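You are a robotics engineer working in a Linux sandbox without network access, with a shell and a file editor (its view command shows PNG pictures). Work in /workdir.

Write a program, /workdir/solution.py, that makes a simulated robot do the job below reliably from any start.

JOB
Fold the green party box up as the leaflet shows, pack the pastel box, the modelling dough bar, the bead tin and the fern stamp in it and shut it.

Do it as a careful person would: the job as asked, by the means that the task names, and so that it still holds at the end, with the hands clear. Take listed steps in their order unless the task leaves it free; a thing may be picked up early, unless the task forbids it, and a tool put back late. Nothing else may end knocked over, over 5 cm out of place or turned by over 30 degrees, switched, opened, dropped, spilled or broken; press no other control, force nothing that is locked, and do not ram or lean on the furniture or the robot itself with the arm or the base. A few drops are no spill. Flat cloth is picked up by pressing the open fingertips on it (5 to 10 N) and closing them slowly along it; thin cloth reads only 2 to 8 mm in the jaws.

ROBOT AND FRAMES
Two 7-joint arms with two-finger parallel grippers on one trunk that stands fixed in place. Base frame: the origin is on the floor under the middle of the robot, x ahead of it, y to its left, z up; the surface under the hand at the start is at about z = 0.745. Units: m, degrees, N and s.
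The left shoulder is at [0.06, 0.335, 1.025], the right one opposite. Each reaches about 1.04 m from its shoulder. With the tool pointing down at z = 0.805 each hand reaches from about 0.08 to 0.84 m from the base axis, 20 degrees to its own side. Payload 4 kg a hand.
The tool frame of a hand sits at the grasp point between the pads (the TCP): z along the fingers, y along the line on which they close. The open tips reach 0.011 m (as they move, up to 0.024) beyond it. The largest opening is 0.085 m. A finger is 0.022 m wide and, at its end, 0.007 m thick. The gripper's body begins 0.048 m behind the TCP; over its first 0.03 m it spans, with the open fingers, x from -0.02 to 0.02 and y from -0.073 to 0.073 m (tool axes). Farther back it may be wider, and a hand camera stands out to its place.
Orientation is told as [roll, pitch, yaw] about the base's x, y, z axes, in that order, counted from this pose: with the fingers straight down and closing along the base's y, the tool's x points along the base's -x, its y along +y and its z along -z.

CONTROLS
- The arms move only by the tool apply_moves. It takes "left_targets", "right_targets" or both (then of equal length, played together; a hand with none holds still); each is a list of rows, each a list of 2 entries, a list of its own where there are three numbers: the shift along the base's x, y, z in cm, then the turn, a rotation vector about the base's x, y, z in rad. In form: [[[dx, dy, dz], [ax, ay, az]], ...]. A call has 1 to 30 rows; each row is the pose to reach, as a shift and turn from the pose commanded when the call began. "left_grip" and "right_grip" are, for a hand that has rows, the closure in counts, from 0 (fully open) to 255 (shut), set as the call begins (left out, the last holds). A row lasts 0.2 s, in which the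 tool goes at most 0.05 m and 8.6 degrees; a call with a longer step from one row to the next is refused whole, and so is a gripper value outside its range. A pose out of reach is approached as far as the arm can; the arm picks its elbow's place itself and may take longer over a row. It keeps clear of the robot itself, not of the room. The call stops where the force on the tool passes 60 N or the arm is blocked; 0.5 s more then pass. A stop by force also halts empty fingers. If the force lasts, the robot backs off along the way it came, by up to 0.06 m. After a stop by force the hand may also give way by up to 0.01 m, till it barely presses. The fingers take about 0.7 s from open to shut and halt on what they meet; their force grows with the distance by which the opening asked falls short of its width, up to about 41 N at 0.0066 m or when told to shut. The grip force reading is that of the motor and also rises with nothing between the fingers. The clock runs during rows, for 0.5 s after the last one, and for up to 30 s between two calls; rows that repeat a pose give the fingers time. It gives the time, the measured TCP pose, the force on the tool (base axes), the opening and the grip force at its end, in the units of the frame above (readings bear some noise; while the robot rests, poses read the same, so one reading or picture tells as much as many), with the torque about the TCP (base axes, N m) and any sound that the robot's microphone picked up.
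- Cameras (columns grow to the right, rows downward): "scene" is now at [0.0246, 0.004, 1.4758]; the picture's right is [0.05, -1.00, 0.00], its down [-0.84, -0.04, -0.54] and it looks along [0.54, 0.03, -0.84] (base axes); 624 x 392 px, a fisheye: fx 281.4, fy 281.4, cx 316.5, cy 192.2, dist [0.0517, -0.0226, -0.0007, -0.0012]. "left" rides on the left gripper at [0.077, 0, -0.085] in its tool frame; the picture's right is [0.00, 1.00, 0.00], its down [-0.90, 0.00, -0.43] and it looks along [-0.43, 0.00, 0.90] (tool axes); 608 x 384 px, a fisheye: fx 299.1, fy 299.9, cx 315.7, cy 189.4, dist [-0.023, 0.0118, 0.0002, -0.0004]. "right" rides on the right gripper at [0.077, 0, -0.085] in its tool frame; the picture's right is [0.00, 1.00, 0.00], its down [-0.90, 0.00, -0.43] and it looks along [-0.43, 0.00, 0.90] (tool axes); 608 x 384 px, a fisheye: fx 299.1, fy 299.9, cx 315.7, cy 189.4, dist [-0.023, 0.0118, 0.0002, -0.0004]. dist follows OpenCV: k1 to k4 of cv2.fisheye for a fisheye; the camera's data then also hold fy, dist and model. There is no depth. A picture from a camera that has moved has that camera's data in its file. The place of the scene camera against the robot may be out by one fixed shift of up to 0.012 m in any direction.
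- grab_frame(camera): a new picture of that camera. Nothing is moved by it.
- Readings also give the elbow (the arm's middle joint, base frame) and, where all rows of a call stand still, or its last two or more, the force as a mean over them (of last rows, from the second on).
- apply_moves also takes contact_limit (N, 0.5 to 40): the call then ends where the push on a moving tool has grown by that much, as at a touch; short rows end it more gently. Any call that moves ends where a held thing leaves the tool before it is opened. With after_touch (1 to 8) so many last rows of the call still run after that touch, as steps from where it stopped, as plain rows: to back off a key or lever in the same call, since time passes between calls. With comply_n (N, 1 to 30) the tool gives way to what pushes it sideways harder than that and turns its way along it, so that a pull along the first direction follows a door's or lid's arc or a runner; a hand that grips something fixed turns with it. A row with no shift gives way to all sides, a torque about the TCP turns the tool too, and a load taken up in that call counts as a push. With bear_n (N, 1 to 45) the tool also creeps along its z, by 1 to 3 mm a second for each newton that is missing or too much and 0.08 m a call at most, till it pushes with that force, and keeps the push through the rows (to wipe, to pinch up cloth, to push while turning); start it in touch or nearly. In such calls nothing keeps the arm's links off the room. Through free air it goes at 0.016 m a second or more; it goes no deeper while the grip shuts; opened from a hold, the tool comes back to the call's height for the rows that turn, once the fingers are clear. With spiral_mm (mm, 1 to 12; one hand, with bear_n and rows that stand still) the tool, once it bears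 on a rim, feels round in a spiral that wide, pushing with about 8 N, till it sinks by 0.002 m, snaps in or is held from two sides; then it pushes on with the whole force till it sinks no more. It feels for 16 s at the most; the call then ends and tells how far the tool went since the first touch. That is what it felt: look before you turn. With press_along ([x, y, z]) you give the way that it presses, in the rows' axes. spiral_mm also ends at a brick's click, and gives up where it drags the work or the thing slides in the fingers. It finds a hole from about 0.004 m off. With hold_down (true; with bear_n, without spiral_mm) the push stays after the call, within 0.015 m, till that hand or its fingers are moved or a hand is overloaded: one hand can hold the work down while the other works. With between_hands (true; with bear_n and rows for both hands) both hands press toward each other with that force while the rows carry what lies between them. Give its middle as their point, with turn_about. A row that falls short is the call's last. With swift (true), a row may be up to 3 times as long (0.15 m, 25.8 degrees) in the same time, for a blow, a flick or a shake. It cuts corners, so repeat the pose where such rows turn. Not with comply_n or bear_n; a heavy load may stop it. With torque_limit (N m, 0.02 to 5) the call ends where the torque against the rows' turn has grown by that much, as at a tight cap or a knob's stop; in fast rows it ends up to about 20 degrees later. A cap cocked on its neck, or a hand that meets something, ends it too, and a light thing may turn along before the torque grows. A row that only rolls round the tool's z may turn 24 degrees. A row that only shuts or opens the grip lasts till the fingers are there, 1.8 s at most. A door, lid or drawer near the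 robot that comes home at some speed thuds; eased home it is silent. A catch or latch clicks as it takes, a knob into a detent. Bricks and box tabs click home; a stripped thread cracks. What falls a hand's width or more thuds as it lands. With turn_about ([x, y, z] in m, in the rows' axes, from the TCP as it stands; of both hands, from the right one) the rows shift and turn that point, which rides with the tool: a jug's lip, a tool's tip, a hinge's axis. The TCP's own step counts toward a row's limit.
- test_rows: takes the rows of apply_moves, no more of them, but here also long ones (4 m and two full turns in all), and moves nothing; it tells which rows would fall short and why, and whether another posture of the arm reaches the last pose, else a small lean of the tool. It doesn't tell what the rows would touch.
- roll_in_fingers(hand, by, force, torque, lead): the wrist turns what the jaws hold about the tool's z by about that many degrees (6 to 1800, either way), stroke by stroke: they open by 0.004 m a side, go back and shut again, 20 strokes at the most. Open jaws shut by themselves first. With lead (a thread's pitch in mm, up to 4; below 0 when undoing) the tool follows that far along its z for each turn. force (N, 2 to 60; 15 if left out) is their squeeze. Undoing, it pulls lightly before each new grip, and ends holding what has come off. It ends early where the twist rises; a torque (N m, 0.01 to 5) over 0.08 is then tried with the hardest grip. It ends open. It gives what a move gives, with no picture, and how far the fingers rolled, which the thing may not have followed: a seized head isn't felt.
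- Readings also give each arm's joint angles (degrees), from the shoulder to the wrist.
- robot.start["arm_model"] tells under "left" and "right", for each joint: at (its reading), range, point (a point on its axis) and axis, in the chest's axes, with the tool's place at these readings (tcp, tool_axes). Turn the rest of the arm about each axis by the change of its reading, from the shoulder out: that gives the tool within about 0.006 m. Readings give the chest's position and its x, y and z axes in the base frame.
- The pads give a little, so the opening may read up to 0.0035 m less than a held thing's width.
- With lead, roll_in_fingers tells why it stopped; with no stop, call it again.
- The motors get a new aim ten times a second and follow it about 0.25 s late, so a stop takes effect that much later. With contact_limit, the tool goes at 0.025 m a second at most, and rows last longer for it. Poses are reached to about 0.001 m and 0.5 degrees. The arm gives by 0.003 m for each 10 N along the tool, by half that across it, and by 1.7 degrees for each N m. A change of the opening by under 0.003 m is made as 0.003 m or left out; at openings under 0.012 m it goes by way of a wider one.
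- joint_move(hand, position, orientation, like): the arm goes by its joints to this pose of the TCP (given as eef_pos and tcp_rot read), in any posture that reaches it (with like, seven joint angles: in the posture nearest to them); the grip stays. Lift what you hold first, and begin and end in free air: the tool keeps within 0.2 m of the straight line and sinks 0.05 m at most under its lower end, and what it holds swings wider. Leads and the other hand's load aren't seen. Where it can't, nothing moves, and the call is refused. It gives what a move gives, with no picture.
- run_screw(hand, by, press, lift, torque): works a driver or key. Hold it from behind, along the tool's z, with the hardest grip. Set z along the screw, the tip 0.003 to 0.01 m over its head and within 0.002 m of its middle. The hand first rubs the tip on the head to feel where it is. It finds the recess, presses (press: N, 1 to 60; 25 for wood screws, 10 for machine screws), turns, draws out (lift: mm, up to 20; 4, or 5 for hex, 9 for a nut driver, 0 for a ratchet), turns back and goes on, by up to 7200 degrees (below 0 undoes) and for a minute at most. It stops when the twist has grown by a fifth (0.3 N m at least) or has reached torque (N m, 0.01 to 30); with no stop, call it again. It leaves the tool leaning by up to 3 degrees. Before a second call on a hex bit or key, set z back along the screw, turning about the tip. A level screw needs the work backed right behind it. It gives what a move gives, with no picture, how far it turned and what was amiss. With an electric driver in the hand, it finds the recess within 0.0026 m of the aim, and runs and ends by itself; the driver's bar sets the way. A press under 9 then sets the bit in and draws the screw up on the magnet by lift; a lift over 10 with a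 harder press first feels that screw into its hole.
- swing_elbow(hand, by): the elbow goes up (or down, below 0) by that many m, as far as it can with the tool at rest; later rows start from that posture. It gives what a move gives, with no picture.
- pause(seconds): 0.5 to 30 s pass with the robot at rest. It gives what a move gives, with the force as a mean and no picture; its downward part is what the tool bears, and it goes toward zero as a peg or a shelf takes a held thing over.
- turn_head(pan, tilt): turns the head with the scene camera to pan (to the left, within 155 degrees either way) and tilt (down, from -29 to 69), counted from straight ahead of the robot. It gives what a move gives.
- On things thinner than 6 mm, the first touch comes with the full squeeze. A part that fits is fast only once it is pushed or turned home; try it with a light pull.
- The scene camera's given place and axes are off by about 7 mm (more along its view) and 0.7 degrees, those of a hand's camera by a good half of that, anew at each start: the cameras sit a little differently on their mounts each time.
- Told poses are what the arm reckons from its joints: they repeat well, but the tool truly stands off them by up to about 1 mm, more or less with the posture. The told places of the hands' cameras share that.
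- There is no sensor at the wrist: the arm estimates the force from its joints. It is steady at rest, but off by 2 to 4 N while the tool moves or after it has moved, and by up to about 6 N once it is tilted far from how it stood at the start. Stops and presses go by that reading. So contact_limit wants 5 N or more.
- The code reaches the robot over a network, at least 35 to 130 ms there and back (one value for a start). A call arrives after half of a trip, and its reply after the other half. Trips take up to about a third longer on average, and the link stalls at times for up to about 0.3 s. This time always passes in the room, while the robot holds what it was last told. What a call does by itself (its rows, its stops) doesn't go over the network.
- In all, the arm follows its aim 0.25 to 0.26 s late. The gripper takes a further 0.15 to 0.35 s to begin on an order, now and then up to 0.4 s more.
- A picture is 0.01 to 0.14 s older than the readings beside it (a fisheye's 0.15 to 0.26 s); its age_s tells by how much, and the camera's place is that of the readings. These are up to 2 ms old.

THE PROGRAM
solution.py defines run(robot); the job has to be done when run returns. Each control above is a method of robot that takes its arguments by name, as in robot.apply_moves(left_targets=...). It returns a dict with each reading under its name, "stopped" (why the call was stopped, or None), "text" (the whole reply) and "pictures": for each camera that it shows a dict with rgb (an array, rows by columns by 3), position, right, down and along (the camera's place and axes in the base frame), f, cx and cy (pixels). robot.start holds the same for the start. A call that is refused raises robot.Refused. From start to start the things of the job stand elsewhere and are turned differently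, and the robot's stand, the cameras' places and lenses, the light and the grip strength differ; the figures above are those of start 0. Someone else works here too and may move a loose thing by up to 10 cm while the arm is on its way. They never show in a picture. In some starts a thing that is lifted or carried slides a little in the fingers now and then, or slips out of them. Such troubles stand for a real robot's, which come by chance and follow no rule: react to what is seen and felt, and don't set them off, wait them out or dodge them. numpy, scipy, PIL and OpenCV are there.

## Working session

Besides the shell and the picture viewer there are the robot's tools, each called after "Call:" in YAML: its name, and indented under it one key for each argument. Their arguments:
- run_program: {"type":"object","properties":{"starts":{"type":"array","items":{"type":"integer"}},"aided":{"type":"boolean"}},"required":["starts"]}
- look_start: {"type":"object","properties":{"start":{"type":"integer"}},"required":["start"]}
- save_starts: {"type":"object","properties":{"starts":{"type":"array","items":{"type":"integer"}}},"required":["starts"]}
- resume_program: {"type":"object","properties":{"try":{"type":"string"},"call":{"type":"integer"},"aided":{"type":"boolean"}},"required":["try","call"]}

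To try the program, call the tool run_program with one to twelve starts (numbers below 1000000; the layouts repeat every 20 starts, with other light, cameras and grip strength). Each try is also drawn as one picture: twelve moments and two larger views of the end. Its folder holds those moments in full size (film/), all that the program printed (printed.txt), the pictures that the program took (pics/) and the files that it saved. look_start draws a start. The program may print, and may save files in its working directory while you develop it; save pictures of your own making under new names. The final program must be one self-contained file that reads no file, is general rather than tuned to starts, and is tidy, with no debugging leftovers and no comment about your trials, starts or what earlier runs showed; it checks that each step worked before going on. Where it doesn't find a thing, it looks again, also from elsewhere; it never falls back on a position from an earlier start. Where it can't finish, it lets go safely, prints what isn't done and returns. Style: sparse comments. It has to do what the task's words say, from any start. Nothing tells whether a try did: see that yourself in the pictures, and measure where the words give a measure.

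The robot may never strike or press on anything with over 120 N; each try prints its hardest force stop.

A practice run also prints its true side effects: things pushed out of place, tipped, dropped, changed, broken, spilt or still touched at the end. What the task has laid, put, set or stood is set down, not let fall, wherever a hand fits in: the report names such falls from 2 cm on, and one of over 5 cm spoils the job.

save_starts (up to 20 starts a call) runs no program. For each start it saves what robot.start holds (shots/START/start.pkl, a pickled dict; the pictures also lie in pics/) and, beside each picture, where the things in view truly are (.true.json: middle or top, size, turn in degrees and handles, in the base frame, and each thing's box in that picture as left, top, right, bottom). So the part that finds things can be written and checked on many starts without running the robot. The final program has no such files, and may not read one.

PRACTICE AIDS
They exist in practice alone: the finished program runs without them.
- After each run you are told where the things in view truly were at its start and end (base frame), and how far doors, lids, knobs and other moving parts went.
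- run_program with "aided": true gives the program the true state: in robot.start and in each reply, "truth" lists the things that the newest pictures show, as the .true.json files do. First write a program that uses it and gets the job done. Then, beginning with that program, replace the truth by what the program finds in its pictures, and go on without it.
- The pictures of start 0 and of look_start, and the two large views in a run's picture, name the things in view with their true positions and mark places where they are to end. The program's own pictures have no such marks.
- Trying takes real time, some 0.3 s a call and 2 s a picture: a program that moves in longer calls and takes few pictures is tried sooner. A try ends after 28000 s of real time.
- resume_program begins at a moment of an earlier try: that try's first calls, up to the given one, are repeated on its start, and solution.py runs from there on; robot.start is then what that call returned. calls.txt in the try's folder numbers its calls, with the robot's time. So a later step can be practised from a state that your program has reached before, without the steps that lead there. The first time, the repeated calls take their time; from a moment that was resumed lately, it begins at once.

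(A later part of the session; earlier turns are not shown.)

```bash
cd /workdir; ls; wc -l dev/p*.py
```

```text
B
L
LL
R
S
V
dev
pics
runs
shots
solution.py
start0
  122 dev/p1_geom.py
  245 dev/p2_vision.py
  149 dev/p3_arms.py
   64 dev/p4_plan.py
  159 dev/p5_base.py
  260 dev/p6_fold.py
  171 dev/p7_pack.py
  105 dev/p8_close.py
   35 dev/p9_run.py
 1310 total
```

```bash
cd /workdir; cat dev/p1_geom.py dev/p2_vision.py
```

```text
"""Folds the green party box from its flat blank, packs the four favours in it and shuts it.

Lengths are in mm, angles in degrees and heights count from the table top. The box frame has its
origin in the middle of the base panel, u toward the right wall and v toward the lid.
"""
from collections import namedtuple

import cv2
import numpy as np
from scipy.spatial.transform import Rotation as Rot

TABLE = 745.0
DOWN = np.diag([-1.0, 1.0, -1.0])
FRONT, BACK = -90, 90
SIDE = {'left': -1, 'right': 1}
OTHER = {'left': 'right', 'right': 'left'}
HALF = 1.5  # half the card's thickness

# colours: ranges of hue, each with its least saturation; label: the size of the coloured part if it is only a print;
# grip: which side of the size the jaws span; spot: its place in the box; lean: the hand's lean away from the lid.
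Item = namedtuple('Item', 'name size colours label grip spot lean')
ITEMS = (Item('pastel box', (72, 48, 17), ((38, 72, 0.25), (44, 72, 0.25)), None, 1, (-42, 22), 15),
         Item('modelling dough bar', (66, 32, 18), ((-30, 9, 0.18), (-25, 15, 0.3)), None, 0, (35, -30), 0),
         Item('bead tin', (56, 40, 17), ((198, 245, 0.24), (198, 245, 0.38)), None, 0, (35, 22), 15),
         Item('fern stamp', (44, 30, 18), ((70, 150, 0.12), (70, 150, 0.22)), (31, 12), 0, (-44, -36), 0))


class Trouble(Exception):
    """A step did not work out."""


def sin(deg):
    return np.sin(np.radians(deg))


def cos(deg):
    return np.cos(np.radians(deg))


def wrap(deg, period=360):
    return (deg + period / 2) % period - period / 2


def rot(vector):
    return Rot.from_rotvec(np.radians(vector)).as_matrix()


def rotvec(matrix):
    return np.degrees(Rot.from_matrix(matrix).as_rotvec())


def tool(camera, lean_u=0, lean_v=0):
    """Fingers down, the hand camera at that bearing from +u, the wrist leaning toward +u and +v."""
    return rot([-lean_v, lean_u, 0]) @ rot([0, 0, camera + 180]) @ DOWN


def tip_length(width):
    """How far the fingertips reach past the TCP at this opening."""
    return float(np.interp(width, [0, 20, 42, 64, 85], [24, 23.8, 22, 17.8, 11]))


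class Frame:
    """A frame that lies on the table."""

    def __init__(self, x, y, yaw):
        self.x, self.y, self.yaw = x, y, yaw
        self.origin, self.axes = np.array([x, y, 0.0]), rot([0, 0, yaw])

    def world(self, points):
        return np.asarray(points, float) @ self.axes.T + self.origin

    def local(self, points):
        return (np.asarray(points, float) - self.origin) @ self.axes

    def pose(self, point, turn, part=(0, 0, 24)):
        """The TCP pose that puts `part` of the hand (tool axes) at `point`."""
        turn = self.axes @ turn
        return self.world(point) - turn @ np.array(part, float), turn


WORLD = Frame(0, 0, 0)


def make_panels():
    """name -> (parent, point on the hinge, hinge axis, outline), as laid out in the flat blank."""
    def both(half):
        return half + [(-u, v) for u, v in half[::-1]]

    notch = [(11 * cos(a), -119.5 + 11 * sin(a)) for a in (72, 36, 0)]
    panels = {
        'base': (None, None, None, both([(98.3, -61.5), (98.3, 61.5)])),
        'front': ('base', (0, -61.5), (-1, 0), both(notch + [(95, -119.5), (95, -61.5)])),
        'back': ('base', (0, 61.5), (1, 0), both([(95, 61.5), (95, 120.5)])),
        'lid': ('back', (0, 120.5), (1, 0), both([(87.3, 120.5), (87.3, 240.5)])),
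        'flap': ('lid', (0, 240.5), (1, 0), both([(82, 240.5), (82, 271), (79, 281), (72, 288), (61, 291.7)])),
    }
    ear = [(95, 64), (147, 64), (151.6, 69), (151.6, 101), (127, 115), (95, 117)]
    wing = [(87.3, 122), (101, 127), (113, 137), (125, 153), (136, 173), (136, 215), (87.3, 232)]
    for side, k in SIDE.items():
        for name, parent, outline in (
                ('back ear', 'back', ear),
                ('front ear', 'front', [(u, -v) for u, v in ear]),
                ('wall', 'base', [(98.3, -61.5), (157.5, -61.5), (157.5, 61.5), (98.3, 61.5)]),
                ('top', side + ' wall', [(157.5, -58), (164.7, -58), (164.7, 58), (157.5, 58)]),
                ('inner', side + ' top', [(164.7, -58), (220, -55), (220, 55), (164.7, 58)]),
                ('wing', 'lid', wing)):
            panels[f'{side} {name}'] = (parent, (k * outline[0][0], 0), (0, -k), [(k * u, v) for u, v in outline])
    return panels


PANELS = make_panels()


def panel_frames(state):
    """name -> (rotation, shift) from the flat blank to the world, for a pose and crease angles."""
    frames = {'base': (rot([0, 0, state['yaw']]), np.array([state['x'], state['y'], HALF]))}
    for name, (parent, point, axis, _) in PANELS.items():
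        if parent:
            turn, shift = frames[parent]
            fold, point = rot(np.array([*axis, 0]) * state[name]), np.array([*point, 0.0])
            frames[name] = (turn @ fold, turn @ (point - fold @ point) + shift)
    return frames


class View:
    """One picture with its camera. The camera's mounting error is part of the state."""

    def __init__(self, camera, picture):
        self.camera, self.lens = camera, picture
        self.rgb = np.asarray(picture['rgb'], np.float32)
        self.origin = np.array(picture['position']) * 1000 - [0, 0, TABLE]
        self.axes = np.array([picture[key] for key in ('right', 'down', 'along')])
        r, g, b = np.moveaxis(cv2.GaussianBlur(self.rgb, (0, 0), 0.7), -1, 0)
        card = ((g - r) > 0.07 * (g + r) + 3) & ((g - b) > 0.04 * (g + b) + 2)
        other = (np.maximum(r, b) > 60) & (r > 0.97 * g) & (r > 1.12 * b)
        self.evidence = card.astype(np.float32) - other

    def placed(self, state):
        error = np.array([state[self.camera, i] for i in range(6)])
        return self.origin + error[3:] @ self.axes, rot(error[:3]) @ self.axes

    def project(self, points, state):
        origin, axes = self.placed(state)
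        x, y, z = np.moveaxis((points - origin) @ axes.T, -1, 0)
        r = np.hypot(x, y) + 1e-9
        angle = np.arctan2(r, z)
        angle = angle * np.polyval([*self.lens['dist'][::-1], 1], np.minimum(angle, 1.4) ** 2)
        return np.stack([self.lens['cx'] + self.lens['f'] * angle * x / r,
                         self.lens['cy'] + self.lens['fy'] * angle * y / r], -1)

    def sample(self, image, pixels):
        pixels = pixels.astype(np.float32)
        return cv2.remap(image, pixels[..., 0], pixels[..., 1], cv2.INTER_LINEAR)


CELL = 4
MAP_X, MAP_Y = np.meshgrid(np.arange(120, 1000, CELL), np.arange(-700, 800, CELL), indexing='ij')
MAP = np.stack([MAP_X, MAP_Y, 0 * MAP_X], -1).astype(float)


def new_state():
    state = {name: 0.0 for name in ('x', 'y', 'yaw', *PANELS)}
    state.update({(camera, i): 0.0 for camera in ('scene', *SIDE) for i in range(6)})
    return state


def search(view, state, yaws):
    """The box's pose from anywhere on the table, by matching its shape in a view from above."""
    seen = view.sample(view.evidence, view.project(MAP + [0, 0, 2 * HALF], state))
    eye, reach, best = view.placed(state)[0], 110, (-np.inf, None)
    for yaw in yaws:
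        shape = np.zeros((2 * reach + 1,) * 2, np.uint8)
        for name, (turn, shift) in panel_frames({**state, 'yaw': yaw}).items():
            corners = np.array([(u, v, 0) for u, v in PANELS[name][3]]) @ turn.T + shift
            cast = eye + (corners - eye) * (eye[2] / (eye[2] - corners[:, 2:]))
            cells = (cast[:, :2] - [state['x'], state['y']]) / CELL + reach
            cv2.fillPoly(shape, [np.round(cells[:, ::-1]).astype(np.int32)], 1)
        rim = cv2.dilate(shape, np.ones((11, 11), np.uint8)) - shape
        score = cv2.filter2D(seen, -1, shape - rim.astype(np.float32), borderType=cv2.BORDER_CONSTANT)
        i, j = np.unravel_index(score.argmax(), score.shape)
        match = score[i, j] / (shape.sum() + rim.sum())
        if match > best[0]:
            best = match, {'x': float(MAP_X[i, j]), 'y': float(MAP_Y[i, j]), 'yaw': float(yaw)}
    return best


def rim_points(outline, spacing=4):
    """Points all round an outline, and the same a little way outside it."""
    corners = np.array([(u, v, 0) for u, v in outline])
    sense = np.sign(cv2.contourArea(np.float32(outline), True))
    points, outward = [], []
    for a, b in zip(corners, np.roll(corners, -1, 0)):
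        length = np.linalg.norm(b - a)
        n = int(np.ceil(length / spacing))
        points += [a + (b - a) * (i + 0.5) / n for i in range(n)]
        outward += [np.cross(b - a, [0, 0, sense]) / length] * n
    return np.array(points), np.array(outward)


RIMS = {name: rim_points(panel[3]) for name, panel in PANELS.items()}
OWNER = np.concatenate([[i] * len(rim[0]) for i, rim in enumerate(RIMS.values())])
RIM, OUTWARD = (np.vstack(part) for part in zip(*RIMS.values()))


def placed_points(state, owner, points):
    turns, shifts = (np.array(part) for part in zip(*panel_frames(state).values()))
    return np.einsum('nij,nj->ni', turns[owner], points) + shifts[owner]


def silhouette(view, state):
    """The rims of the faces that are turned to the camera, and their mask at twice the picture's size."""
    eye = view.placed(state)[0]
    facing = np.array([np.sign((eye - shift) @ turn[:, 2]) for turn, shift in panel_frames(state).values()])
    points = RIM + np.outer(facing[OWNER], [0, 0, HALF])
    pixels = view.project(placed_points(state, OWNER, points), state)
    mask = np.zeros(2 * np.array(view.rgb.shape[:2]), np.uint8)
    for i in range(len(PANELS)):
        cv2.fillPoly(mask, [np.round(pixels[OWNER == i] * 16 + 4).astype(np.int32)], 1, shift=3)
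    return points, pixels, mask


def match_edges(view, state, reach):
    """Seeks the green card's edge within `reach` pixels of the model's outline.

    Returns (panel, point on it, pixel found, edge normal) and how many points lay in plain view.
    """
    points, pixels, mask = silhouette(view, state)
    along = view.project(placed_points(state, OWNER, points + np.cross(OUTWARD, [0, 0, 1])), state) - pixels
    out = view.project(placed_points(state, OWNER, points + OUTWARD), state) - pixels
    length = np.linalg.norm(along, axis=1, keepdims=True)
    normal = along[:, ::-1] * [1, -1] / length
    normal *= np.sign(np.sum(normal * out, 1, keepdims=True))
    ray = lambda steps: pixels[:, None] + normal[:, None] * np.array(steps)[:, None]
    covered = view.sample(mask, ray([-3, -1.5, 1.5, 3, 4.5]) * 2 + 0.5) > 0
    use = covered[:, :2].all(1) & ~covered[:, 2:].any(1)
    steps = np.arange(-reach - 3, reach + 3.1, 0.5)
    colour, evidence = view.sample(view.rgb, ray(steps))[use], view.sample(view.evidence, ray(steps))[use]
    green = colour[..., 1] - colour[..., 0]
    inner, outer = green[:, :-12], green[:, 12:]
    good = (evidence[:, :-12] > 0.5) & (evidence[:, 12:] < 0.1) & (colour[:, 12:, 0] > 55) & (inner - outer > 14)
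    share = np.lib.stride_tricks.sliding_window_view(green, 13, axis=1) - outer[..., None]
    shift = 0.5 * np.clip(share / np.maximum(inner - outer, 1)[..., None], -0.3, 1.3).sum(-1) - 3.25
    good &= np.abs(shift) < 0.6
    pick = np.where(good, np.abs(steps[6:-6]) + np.abs(shift) * 2, np.inf).argmin(1)
    row = np.arange(len(pick))
    found, offset = good[row, pick], steps[6:-6][pick] + shift[row, pick]
    plain = (np.abs(view.sample(view.evidence, ray([-3, 3]))[use]) > 0.5).all(1)
    target = pixels[use] + normal[use] * offset[:, None]
    return (OWNER[use][found], points[use][found], target[found], normal[use][found]), int((plain | found).sum())


def fit(views, state, free, reaches=(10, 6, 4, 2.5, 2.5)):
    """Fits the model's outline to the pictures. `free` gives each unknown's expected spread.

    Returns the new state, the share of the visible outline that fits and the spreads that remain.
    """
    keys, spread = list(free), np.array(list(free.values()), float)
    at = lambda delta: {**state, **{key: state[key] + d for key, d in zip(keys, delta)}}
    delta = np.zeros(len(keys))
    for reach in reaches:
        matches, visible = zip(*(match_edges(view, at(delta), reach) for view in views))

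        def misfit(delta):
            now = at(delta)
            return np.concatenate([np.sum((view.project(placed_points(now, owner, points), now) - target) * normal, 1)
                                   for view, (owner, points, target, normal) in zip(views, matches)])

        error = misfit(delta)
        slope = np.column_stack([(misfit(delta + 0.05 * e) - error) / 0.05 for e in np.eye(len(keys))])
        step = np.zeros(len(keys))
        for _ in range(5):
            weight = 0.5 / (1 + ((error + slope @ step) / (0.25 * reach)) ** 2) ** 2
            information = slope.T * weight @ slope + np.diag(spread ** -2)
            step = -np.linalg.solve(information, slope.T @ (weight * error) + delta / spread ** 2)
        delta = delta + step
    share = np.sum(np.abs(misfit(delta)) < 1.3) / max(sum(visible), 30)
    return at(delta), share, dict(zip(keys, np.sqrt(np.diag(np.linalg.inv(information)))))


POSE = {'x': 30, 'y': 30, 'yaw': 10}


def mounting(camera):
    return {(camera, i): (0.7 if i < 3 else 12 if camera == 'scene' else 5) for i in range(6)}


def survey_table(view, state):
    """The x of the table's near edge, and for each map cell the distance to the other things on it."""
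    above = view.sample(view.rgb, view.project(MAP, state))
    red, blue = above[..., 0], above[..., 2]
    middle = (MAP_Y[0] > -250) & (MAP_Y[0] < 500)
    rise = np.percentile(np.log((red[4:] + 20) / (red[:-4] + 20))[:, middle], 30, axis=1)
    x = MAP_X[2:-2, 0]
    edge = float(x[np.argmax(rise * (x > 190) * (x < 450))]) + 6

    card = cv2.resize(silhouette(view, state)[2], view.rgb.shape[1::-1])
    card = view.sample(cv2.dilate(card, np.ones((5, 5), np.uint8)), view.project(MAP, state)) > 0
    top = (MAP_X > edge + 10) & (MAP_Y > -450) & (MAP_Y < 680) & ~card
    warmth = (red - blue) / (red + blue + 1)
    wood = np.median(warmth[top & (MAP_X < 700)])
    coloured = (warmth > wood + 0.25) | (above[..., 1] > 1.05 * red)
    strange = top & (coloured | (warmth < 0.5 * wood))
    solid = cv2.morphologyEx(np.uint8(strange & (coloured | (red < 190))), cv2.MORPH_OPEN, np.ones((4, 4), np.uint8))
    things = np.uint8(strange & (cv2.distanceTransform(1 - solid, cv2.DIST_L2, 5) < 65 / CELL))
    things = cv2.morphologyEx(things, cv2.MORPH_OPEN, np.ones((3, 3), np.uint8))
    for contour in cv2.findContours(things, cv2.RETR_EXTERNAL, cv2.CHAIN_APPROX_SIMPLE)[0]:
        cv2.fillPoly(things, [cv2.convexHull(contour)], 1)
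    room = cv2.distanceTransform(1 - things, cv2.DIST_L2, 5) - cv2.distanceTransform(things, cv2.DIST_L2, 5)
    return edge, room * CELL


def room_at(room, points):
    i = np.clip(np.round((points[..., 0] - MAP_X[0, 0]) / CELL).astype(int), 0, room.shape[0] - 1)
    j = np.clip(np.round((points[..., 1] - MAP_Y[0, 0]) / CELL).astype(int), 0, room.shape[1] - 1)
    return room[i, j]


def scan(views, state, name, angles):
    """The least and the greatest of these angles of a crease that agree with the pictures."""
    scores = np.zeros(len(angles))
    for view in views:
        evidence = cv2.resize(view.evidence, None, fx=2, fy=2)
        scores += [np.sum(evidence * silhouette(view, {**state, name: angle})[2]) / 4 for angle in angles]
    best = np.array(angles)[scores >= scores.max() - 0.06 * np.ptp(scores) - 12]
    return float(best.min()), float(best.max())


def colour_evidence(view, item, low, high, least):
    hue, saturation, value = np.moveaxis(cv2.cvtColor(view.rgb, cv2.COLOR_RGB2HSV), -1, 0)
    evidence = np.float32(((hue - low) % 360 < high - low) & (saturation > least) & (value > 15))
    if item.label:
        paper = (evidence == 0) & (saturation < 0.3) & (value > 1.05 * cv2.blur(value, (41, 41)))
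        return (evidence - paper) / 1.6
    return evidence


def match_item(view, state, item, evidence, near, span, top):
    length, width, depth = (*item.label, 0) if item.label else item.size
    face = np.array([(i * length / 2, j * width / 2, 0) for i in (-1, 1) for j in (-1, 1)])
    eye, best = view.placed(state)[0], (0, np.array([*near, 0.0]))
    for cell, span, yaws in ((2.5, span, range(0, 180, 10)), (1, (18, 18), range(-14, 15, 2))):
        centre, reach = best[1], int(60 / cell)
        x, y = np.meshgrid(*(middle + np.arange(-reach - half // cell, reach + half // cell + 1) * cell
                             for middle, half in zip(centre, span)), indexing='ij')
        seen = view.sample(evidence, view.project(np.stack([x, y, 0 * x + top], -1), state))
        gap = int((1 if item.label else 4) / cell) * 2 + 1
        seen = cv2.morphologyEx(seen, cv2.MORPH_CLOSE, np.ones((gap, gap), np.uint8))
        sunk = depth / (eye[2] - top + depth)
        best = (-np.inf, None)
        for yaw in centre[2] + np.array(yaws):
            corners = (face @ rot([0, 0, yaw]).T)[:, :2]
            corners = np.vstack([corners, corners + sunk * (eye[:2] - centre[:2] - corners)])[:, ::-1]
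            shape = np.zeros((2 * reach + 1,) * 2, np.uint8)
            cv2.fillPoly(shape, [cv2.convexHull(np.int32((corners / cell + reach) * 8))], 1, shift=3)
            rim = cv2.dilate(shape, np.ones((int(5 / cell) * 2 + 1,) * 2, np.uint8)) - shape
            score = cv2.filter2D(seen, -1, np.float32(shape / shape.sum() - rim / rim.sum()))
            score = score[reach:-reach, reach:-reach]
            i, j = np.unravel_index(score.argmax(), score.shape)
            if score[i, j] > best[0]:
                best = float(score[i, j]), np.array([x[i + reach, 0], y[0, j + reach], yaw])
    return best


def find_item(view, state, item, near, span, foot):
    """The score (1 at best) and (x, y, yaw) of an item that lies at height `foot` within `span` of `near`."""
    return max((match_item(view, state, item, colour_evidence(view, item, *colour), near, span, foot + item.size[2])
                for colour in item.colours), key=lambda match: match[0])
```

```bash
cd /workdir; cat dev/p3_arms.py dev/p4_plan.py dev/p5_base.py
```

```text
def posture(hand, pose, swivel):
    """Joint angles for a TCP pose with the elbow swung outward by `swivel`, and the wrist's distance."""
    (point, turn), k = pose, -SIDE[hand]
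    upper, fore = 420.8, 314.4
    line = point - 309.5 * turn[:, 2] - [60, 335 * k, 1025 - TABLE]
    distance = np.linalg.norm(line)
    line, n = line / distance, np.clip(distance, upper - fore + 1, upper + fore - 0.1)
    out = np.cross([0, 0, k], line)
    out /= np.linalg.norm(out)
    elbow = np.cross(line, out) * k * cos(swivel) + out * sin(swivel)
    c = (upper ** 2 + n ** 2 - fore ** 2) / (2 * upper * n)
    y, z = np.cross(elbow, line), line * c + elbow * np.sqrt(1 - c * c)
    arm = np.column_stack([np.cross(y, z), y, z])
    bend = np.degrees(np.arccos((n ** 2 - upper ** 2 - fore ** 2) / (2 * upper * fore)))
    wrist = (arm @ rot([0, bend, 0])).T @ turn @ np.diag([-1, -1, 1])
    q1, q2, q3 = Rot.from_matrix(arm).as_euler('ZYZ', degrees=True)
    q5, q6, q7 = Rot.from_matrix(wrist).as_euler('ZYZ', degrees=True)
    return np.array([-k * q1, q2, k * q3, bend, k * q5, q6, k * q7]), distance


def within_reach(hand, pose, limit=715):
    """The pose, with the wrist tipped toward the shoulder about the fingertips as far as the reach requires."""
    tip, turn = pose[0] + 24 * pose[1][:, 2], pose[1]
    for _ in range(30):
        if posture(hand, (tip - 24 * turn[:, 2], turn), 0)[1] < limit:
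            break
        axis = np.cross(turn[:, 2], tip - [60, -335 * SIDE[hand], 1025 - TABLE])
        turn = rot(axis / np.linalg.norm(axis)) @ turn
    return tip - 24 * turn[:, 2], turn


class Arms:
    """Moves the hands to absolute poses (point, rotation)."""

    def __init__(self, robot):
        self.robot, self.reply, self.clicks = robot, robot.start, 0
        self.aim = {hand: self.pose(hand) for hand in SIDE}

    def pose(self, hand):
        turn = Rot.from_euler('xyz', self.reply[hand + '_tcp_rot'], degrees=True).as_matrix()
        return np.array(self.reply[hand + '_eef_pos']) * 1000 - [0, 0, TABLE], turn @ DOWN

    def force(self, hand):
        return np.array(self.reply[hand + '_force'])

    def width(self, hand):
        return self.reply[hand + '_width'] * 1000

    def wait(self, seconds):
        self.reply = self.robot.pause(seconds=seconds)

    def rows(self, hand, way, step):
        rows, (p0, r0) = [], self.aim[hand]
        for p1, r1 in way:
            turn = rotvec(r1 @ r0.T)
            n = int(np.ceil(max(1, np.linalg.norm(p1 - p0) / step, np.linalg.norm(turn) / 8)))
            rows += [(p0 + (p1 - p0) * i / n, rot(turn * i / n) @ r0) for i in range(1, n + 1)]
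            p0, r0 = p1, r1
        return rows

    def go(self, hand, *way, step=40, width=None, **options):
        """Follows the poses at `step` mm a row. Returns whether the hand got to the last one."""
        rows, resumes = self.rows(hand, way, step), 0
        if width is not None:
            options[hand + '_grip'] = int(round(255 * (1 - width / 85)))
        while rows:
            now, rows = rows[:20], rows[20:]
            p0, r0 = self.aim[hand]
            targets = [[((p - p0) / 10).tolist(), np.radians(rotvec(r @ r0.T)).tolist()] for p, r in now]
            self.reply = self.robot.apply_moves(**{hand + '_targets': targets}, **options)
            self.clicks += self.reply['text'].count('click')
            stopped, (p, r) = self.reply['stopped'] or '', self.pose(hand)
            if 'left the tool' in stopped and resumes < 6:
                self.aim[hand], resumes = (p, r), resumes + 1
                passed = int(np.argmin([np.linalg.norm(q - p) for q, _ in now]))
                rows = self.rows(hand, now[passed:] + rows, step)
                continue
            load = np.linalg.norm(self.force(hand))
            short = np.linalg.norm(p - now[-1][0]) > 5 + 0.9 * load
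            if stopped or short or np.linalg.norm(rotvec(r @ now[-1][1].T)) > 3 + 0.1 * load:
                self.aim[hand] = p, r
                return False
            self.aim[hand] = now[-1]
        return True

    def move(self, hand, *way, **options):
        if not self.go(hand, *way, **options):
            raise Trouble(f'the {hand} hand was held up on its way')

    def feel(self, hand, pose, step=4):
        """Goes gently toward a pose till something is touched. Returns how far short of it the hand is."""
        self.go(hand, pose, step=step, contact_limit=8)
        return np.linalg.norm(self.pose(hand)[0] - pose[0])

    def grip(self, hand, width):
        self.go(hand, self.aim[hand], self.aim[hand], width=width)

    def raised(self, hand, by):
        return self.aim[hand][0] + [0, 0, by], self.aim[hand][1]

    def drawn_back(self, hand, by):
        return self.aim[hand][0] - by * self.aim[hand][1][:, 2], self.aim[hand][1]

    def let_up(self, hand, by):
        """Takes a pressing hand off the work, straight up."""
        self.go(hand, self.raised(hand, 25), step=6)
        self.aim[hand] = self.pose(hand)
        self.move(hand, self.raised(hand, by))

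    def jump(self, hand, pose, swivel=40):
        """Goes to a pose in free air by the joints, which also sets the elbow."""
        angles = Rot.from_matrix(pose[1] @ DOWN).as_euler('xyz', degrees=True)
        try:
            self.reply = self.robot.joint_move(hand=hand, position=((pose[0] + [0, 0, TABLE]) / 1000).tolist(),
                                               orientation=angles.tolist(), like=posture(hand, pose, swivel)[0].tolist())
        except self.robot.Refused:
            self.swing(hand, pose, swivel)
        self.aim[hand] = self.pose(hand)
        self.move(hand, pose)

    def swing(self, hand, pose, swivel=40, **options):
        """Goes straight to a pose, rolling the way round that keeps the last joint off its stop."""
        (p0, r0), (p1, r1) = self.aim[hand], pose
        axis = np.cross(r0[:, 2], r1[:, 2])
        tilt = axis / (np.linalg.norm(axis) + 1e-9) * np.degrees(np.arccos(np.clip(r0[:, 2] @ r1[:, 2], -1, 1)))
        roll = rotvec((rot(tilt) @ r0).T @ r1)[2]
        for roll in (roll, roll - np.copysign(360, roll)):
            n = int(np.ceil(max(1, np.linalg.norm(p1 - p0) / 40, (abs(roll) + np.linalg.norm(tilt)) / 8)))
            way = [(p0 + (p1 - p0) * t, rot(tilt * t) @ r0 @ rot([0, 0, roll * t])) for t in np.arange(1, n + 1) / n]
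            last = [self.reply[hand + '_joint angles'][6]] + [posture(hand, p, swivel)[0][6] for p in way]
            if np.abs(np.diff(last)).max() < 180:
                break
        self.move(hand, *way, step=41, **options)

    def settle(self, hand, pose, swivel=40):
        """Goes to a pose close by, by the joints if the arm's posture is far from the one wanted."""
        joints = self.reply[hand + '_joint angles']
        if joints[5] < 0:
            self.park(hand)
        if np.abs(posture(hand, pose, swivel)[0] - joints).max() > 25:
            self.jump(hand, pose, swivel)
        else:
            self.move(hand, pose)

    def park(self, hand):
        self.go(hand, within_reach(hand, self.raised(hand, max(0, 280 - self.aim[hand][0][2]))))
        self.jump(hand, WORLD.pose((290, -SIDE[hand] * 620, 300), tool(-SIDE[hand] * 20)))


def spread_out(points, places):
    """Points of the box frame in the world, for each of many places (x, y, yaw)."""
    points, places = np.asarray(points, float), np.asarray(places, float)[..., None, :]
    c, s = cos(places[..., 2]), sin(places[..., 2])
    return np.stack([places[..., 0] + c * points[:, 0] - s * points[:, 1],
                     places[..., 1] + s * points[:, 0] + c * points[:, 1], 0 * c + points[:, 2]], -1)


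def reach_margin(wrists, places):
    """How far the arms stay from full stretch and from their tightest bend for these (hand, wrist point)."""
    shoulders = [(60, -335 * SIDE[hand], 1025 - TABLE) for hand, _ in wrists]
    distance = np.linalg.norm(spread_out([point for _, point in wrists], places) - shoulders, axis=-1)
    return np.minimum(728 - distance, distance - 240).min(-1)


class Stage:
    """What a part of the job needs around the box: free table, table underneath, and the arms' reach."""

    def __init__(self, ideal, free, supported, wrists):
        self.ideal, self.free, self.supported, self.wrists = np.array(ideal), free, supported, wrists

    def cost(self, places, edge, room):
        margins = (room_at(room, spread_out(self.free, places)).min(-1),
                   spread_out(self.supported, places)[..., 0].min(-1) - edge,
                   reach_margin(self.wrists, places))
        astray = np.linalg.norm((places - self.ideal) * [1, 1, 3], axis=-1)
        return sum(np.maximum(20 - margin, 0) ** 2 for margin in margins) + 2 * astray

    def best_place(self, edge, room):
        places = np.mgrid[330:580:8, 100:400:8, -115:-50:5].reshape(3, -1).T.astype(float)
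        return places[self.cost(places, edge, room).argmin()]


BLANK = np.array([(u, v, 0) for u, v in
                  [corner for panel in PANELS.values() for corner in panel[3]]
                  + [(u, 292) for u in (-30, 0, 30)] + [(k * 224, v) for k in (-1, 1) for v in (-30, 0, 30)]])
TRAY = np.array([(k * 100, v, 0) for k in (-1, 1) for v in (-63, -30, 0, 30, 63)])

FOLDING = Stage(
    (450, 200, -87), np.vstack([BLANK, [(55, 312, 0), (245, 0, 0), (-245, 0, 0)]]),
    [(28, -128, 0), (72, -128, 0), (-232, -12, 0), (232, -12, 0)],
    [('left', (55, 250, 380)), ('left', (55, 145, 470)), ('left', (-371, 118, 283)), ('left', (-118, -108, 306)),
     ('left', (-176, -90, 312)), ('left', (-271, -47, 296)), ('right', (30, -22, 490)), ('right', (352, 125, 415)),
     ('right', (377, 0, 342))])
PACKING = Stage(
    (430, 170, -90), np.vstack([TRAY, [(170, 63, 0), (150, 0, 0)]]), TRAY,
    [('left', (-160, -62, 337)), ('left', (-444, 117, 325)), ('left', (-478, -40, 341)), ('left', (-248, -10, 337)),
     ('right', (-38, -30, 421)), ('right', (211, 132, 533)), ('right', (449, 57, 335))])


def plan_slide(start, goal, outline, grasp, edge, room):
    """Places along a way from start to goal that passes the other things, with `grasp` on the table and in reach."""
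    shifts = np.mgrid[-100:101:20, -100:101:20, -0.5:0.6:0.25].reshape(3, -1).T * [1, 1, goal[2] - start[2]]
    via = (start + goal) / 2 + shifts
    t = np.linspace(0, 1, 9)[1:, None, None]
    ways = np.concatenate([start + (via - start) * t, via + (goal - via) * t])
    tip, turn = grasp
    margins = (room_at(room, spread_out(outline, ways)).min(-1),
               spread_out([tip, (0, 0, 0)], ways)[..., 0].min(-1) - edge - 35,
               reach_margin([('left', tip - 333 * turn[:, 2])], ways))
    costs = sum((np.maximum(20 - margin, 0) ** 2).mean(0) for margin in margins) + 0.2 * np.linalg.norm(shifts, axis=1)
    return costs.min(), ways[:, costs.argmin()]


FACE = (-11, 0, 24)  # the tip of the shut fingers' side that is turned away from the camera
FINGERTIPS = np.array([(i * x, j * y, z) for x, y, z in ((11, 6.5, 0), (8, 13, -7), (11, 6.5, -34), (8, 13, -34))
                       for i in (-1, 1) for j in (-1, 1)])


def touching(point, normal, turn, corners=FINGERTIPS):
    """Where the fingertips go so that they just touch the plane through `point` from the side of `normal`."""
    return np.array(point, float) - np.array(normal) * (corners @ turn.T @ normal).min()


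def facing(hand, lean, lean_v=0):
    """The hand leaning out to its own side, with the camera toward the box."""
    return tool(180 if hand == 'right' else 0, SIDE[hand] * lean, lean_v)


class Bench:
    """Keeps track of the box, and holds and shifts it."""

    def __init__(self, robot):
        self.robot, self.arms, self.state = robot, Arms(robot), new_state()
        self.edge = self.room = self.carried = None

    @property
    def box(self):
        return Frame(self.state['x'], self.state['y'], self.state['yaw'])

    def place(self):
        return np.array([self.state[key] for key in POSE])

    def look(self, *cameras):
        self.arms.wait(0.5)
        return [View(camera, self.robot.grab_frame(camera=camera)['pictures'][camera]) for camera in cameras]

    def locate(self, *hands):
        """Refits the box's pose and creases to fresh pictures, searching the table if it has been moved."""
        views = self.look('scene', *hands)
        free = {**POSE, **{name: 4 if self.state[name] else 0.01 for name in PANELS if name != 'base'}}
        state, share, _ = fit(views, self.state, free)
        if share < 0.7:
            found = search(views[0], self.state, self.state['yaw'] + np.arange(-60, 61, 4))[1]
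            again = fit(views, fit(views[:1], {**self.state, **found}, POSE)[0], free)
            if again[1] > share:
                state, share, _ = again
        if share < 0.4:
            raise Trouble('the box does not look as it should')
        self.state = {key: 0.0 if key in free and not self.state[key] else value for key, value in state.items()}
        return views

    def crease(self, name, angles, *cameras):
        """The least and the greatest of these angles that fresh pictures allow for a crease."""
        return scan(self.look('scene', *cameras), self.state, name, angles)

    def fold_until(self, name, least, hand, step):
        """Repeats a step till the pictures show that the panel stays folded at least that far."""
        for _ in range(3):
            step()
            low, high = self.crease(name, range(-30, 111, 4), hand)
            if high >= least:
                return
            self.state[name] = (low + high) / 2
            self.locate(hand)
        raise Trouble(f'the {name} panel does not stay folded')

    def viewpoint(self, hand, point, turn):
        self.arms.jump(hand, within_reach(hand, self.box.pose(point, turn)))
        return self.look(hand)

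    def find_blank(self):
        for hand in SIDE:
            self.arms.park(hand)
        for pan, tilt in ((6, 58), (20, 52), (-10, 52)):
            self.robot.turn_head(pan=pan, tilt=tilt)
            scene = self.look('scene')
            match, found = search(scene[0], self.state, range(-180, 180, 4))
            if match > 0.6:
                self.state = fit(scene, {**self.state, **found}, POSE)[0]
                return scene
        raise Trouble('the box was not found')

    def calibrate(self, hand, stations):
        """Works out how the hand's camera and the scene camera sit, from views of the flat blank."""
        for _ in range(3):
            scene = self.look('scene')
            views = [view for point, turn in stations for view in self.viewpoint(hand, point, turn)]
            state = fit(views, self.state, POSE, (25, 15, 10, 6))[0]
            state, share, _ = fit(views, state, {**POSE, **mounting(hand)})
            shift = scene[0].axes @ [state['x'] - self.state['x'], state['y'] - self.state['y'], 0]
            state.update({('scene', 3 + i): state['scene', 3 + i] + shift[i] for i in range(3)})
            state, scene_share, _ = fit(scene, state, mounting('scene'))
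            self.arms.park(hand)
            if min(share, scene_share) > 0.85:
                self.state = state
                return
            self.find_blank()
        raise Trouble('the cameras do not agree on where the box lies')

    def calibrate_left(self):
        x, y, _ = self.box.world((0, 55, 0))
        local, yaw = self.box.local, self.state['yaw']
        self.calibrate('left', [(local((x + 60 * cos(a), y + 60 * sin(a), z)), tool(a - yaw))
                                for a, z in ((90, 270), (0, 200), (-100, 240))])

    def calibrate_right(self):
        self.calibrate('right', [((110, 50, 190), tool(0, 5)), ((40, -10, 160), tool(FRONT, 15)),
                                 ((60, 40, 220), tool(180, 22))])

    def aside(self, hand, turn, swivel=40, height=150):
        """Takes the hand to its own side of the box, and turns it there."""
        arms, point = self.arms, (SIDE[hand] * 205, -40, height)
        arms.move(hand, self.box.pose(point, self.box.axes.T @ arms.aim[hand][1]))
        arms.settle(hand, self.box.pose(point, turn), swivel)

    def press(self, hand, point, turn, load, width=85, high=100):
        """Bears on the box with the fingertips till it pushes back with `load` (box frame)."""
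        arms, box, part = self.arms, self.box, (0, 0, tip_length(width))
        point, load = np.array(point, float), np.array(load, float)
        arms.move(hand, box.pose((*point[:2], high), turn, part), box.pose(point + [0, 0, 14], turn, part), width=width)
        free = arms.force(hand)
        for i in range(5):
            arms.go(hand, box.pose(point, turn, part), step=4)
            missing = load - (arms.force(hand) - free) @ box.axes
            if missing[2] < 4 and np.linalg.norm(missing[:2]) < 3:
                return
            point -= missing / [2.2, 2.2, 3.2] * (1 if i else np.array([0, 0, 0.6]))
        if missing[2] > load[2] / 2:
            raise Trouble(f'the {hand} hand found nothing to bear on')

    def carry_along(self, way):
        """Drags the box through these places with the left hand."""
        point, turn = self.arms.aim['left']
        point, turn = self.box.local(point), self.box.axes.T @ turn
        self.arms.go('left', *(Frame(*place).pose(point, turn, (0, 0, 0)) for place in way), step=12)
        self.state.update(zip(POSE, way[-1]))

    def better_place(self, stage, scene):
        """A place for the box that suits the stage, or None if it is as good where it is."""
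        self.edge, self.room = survey_table(scene, self.state)
        goal = stage.best_place(self.edge, self.room)
        now, best = stage.cost(np.array([self.place(), goal]), self.edge, self.room)
        goal[2] = self.state['yaw'] + wrap(goal[2] - self.state['yaw'])
        return goal if now > 1.3 * best + 90 else None

    def lay_blank_ready(self):
        for _ in range(4):
            goal = self.better_place(FOLDING, self.locate()[0])
            if goal is None:
                return
            grasps = [((k * 128, 0, 0), tool(0)) for k in (-1, 1)]
            (_, way), (point, turn) = min(
                ((plan_slide(self.place(), goal, BLANK, grasp, self.edge, self.room), grasp) for grasp in grasps),
                key=lambda plan: plan[0][0])
            self.arms.jump('left', within_reach('left', self.box.pose(np.add(point, (0, 0, 150)), turn)))
            self.locate('left')
            self.press('left', point, turn, (0, 0, 28), high=60)
            self.carry_along(way)
            self.arms.let_up('left', 40)
            self.arms.park('left')
```

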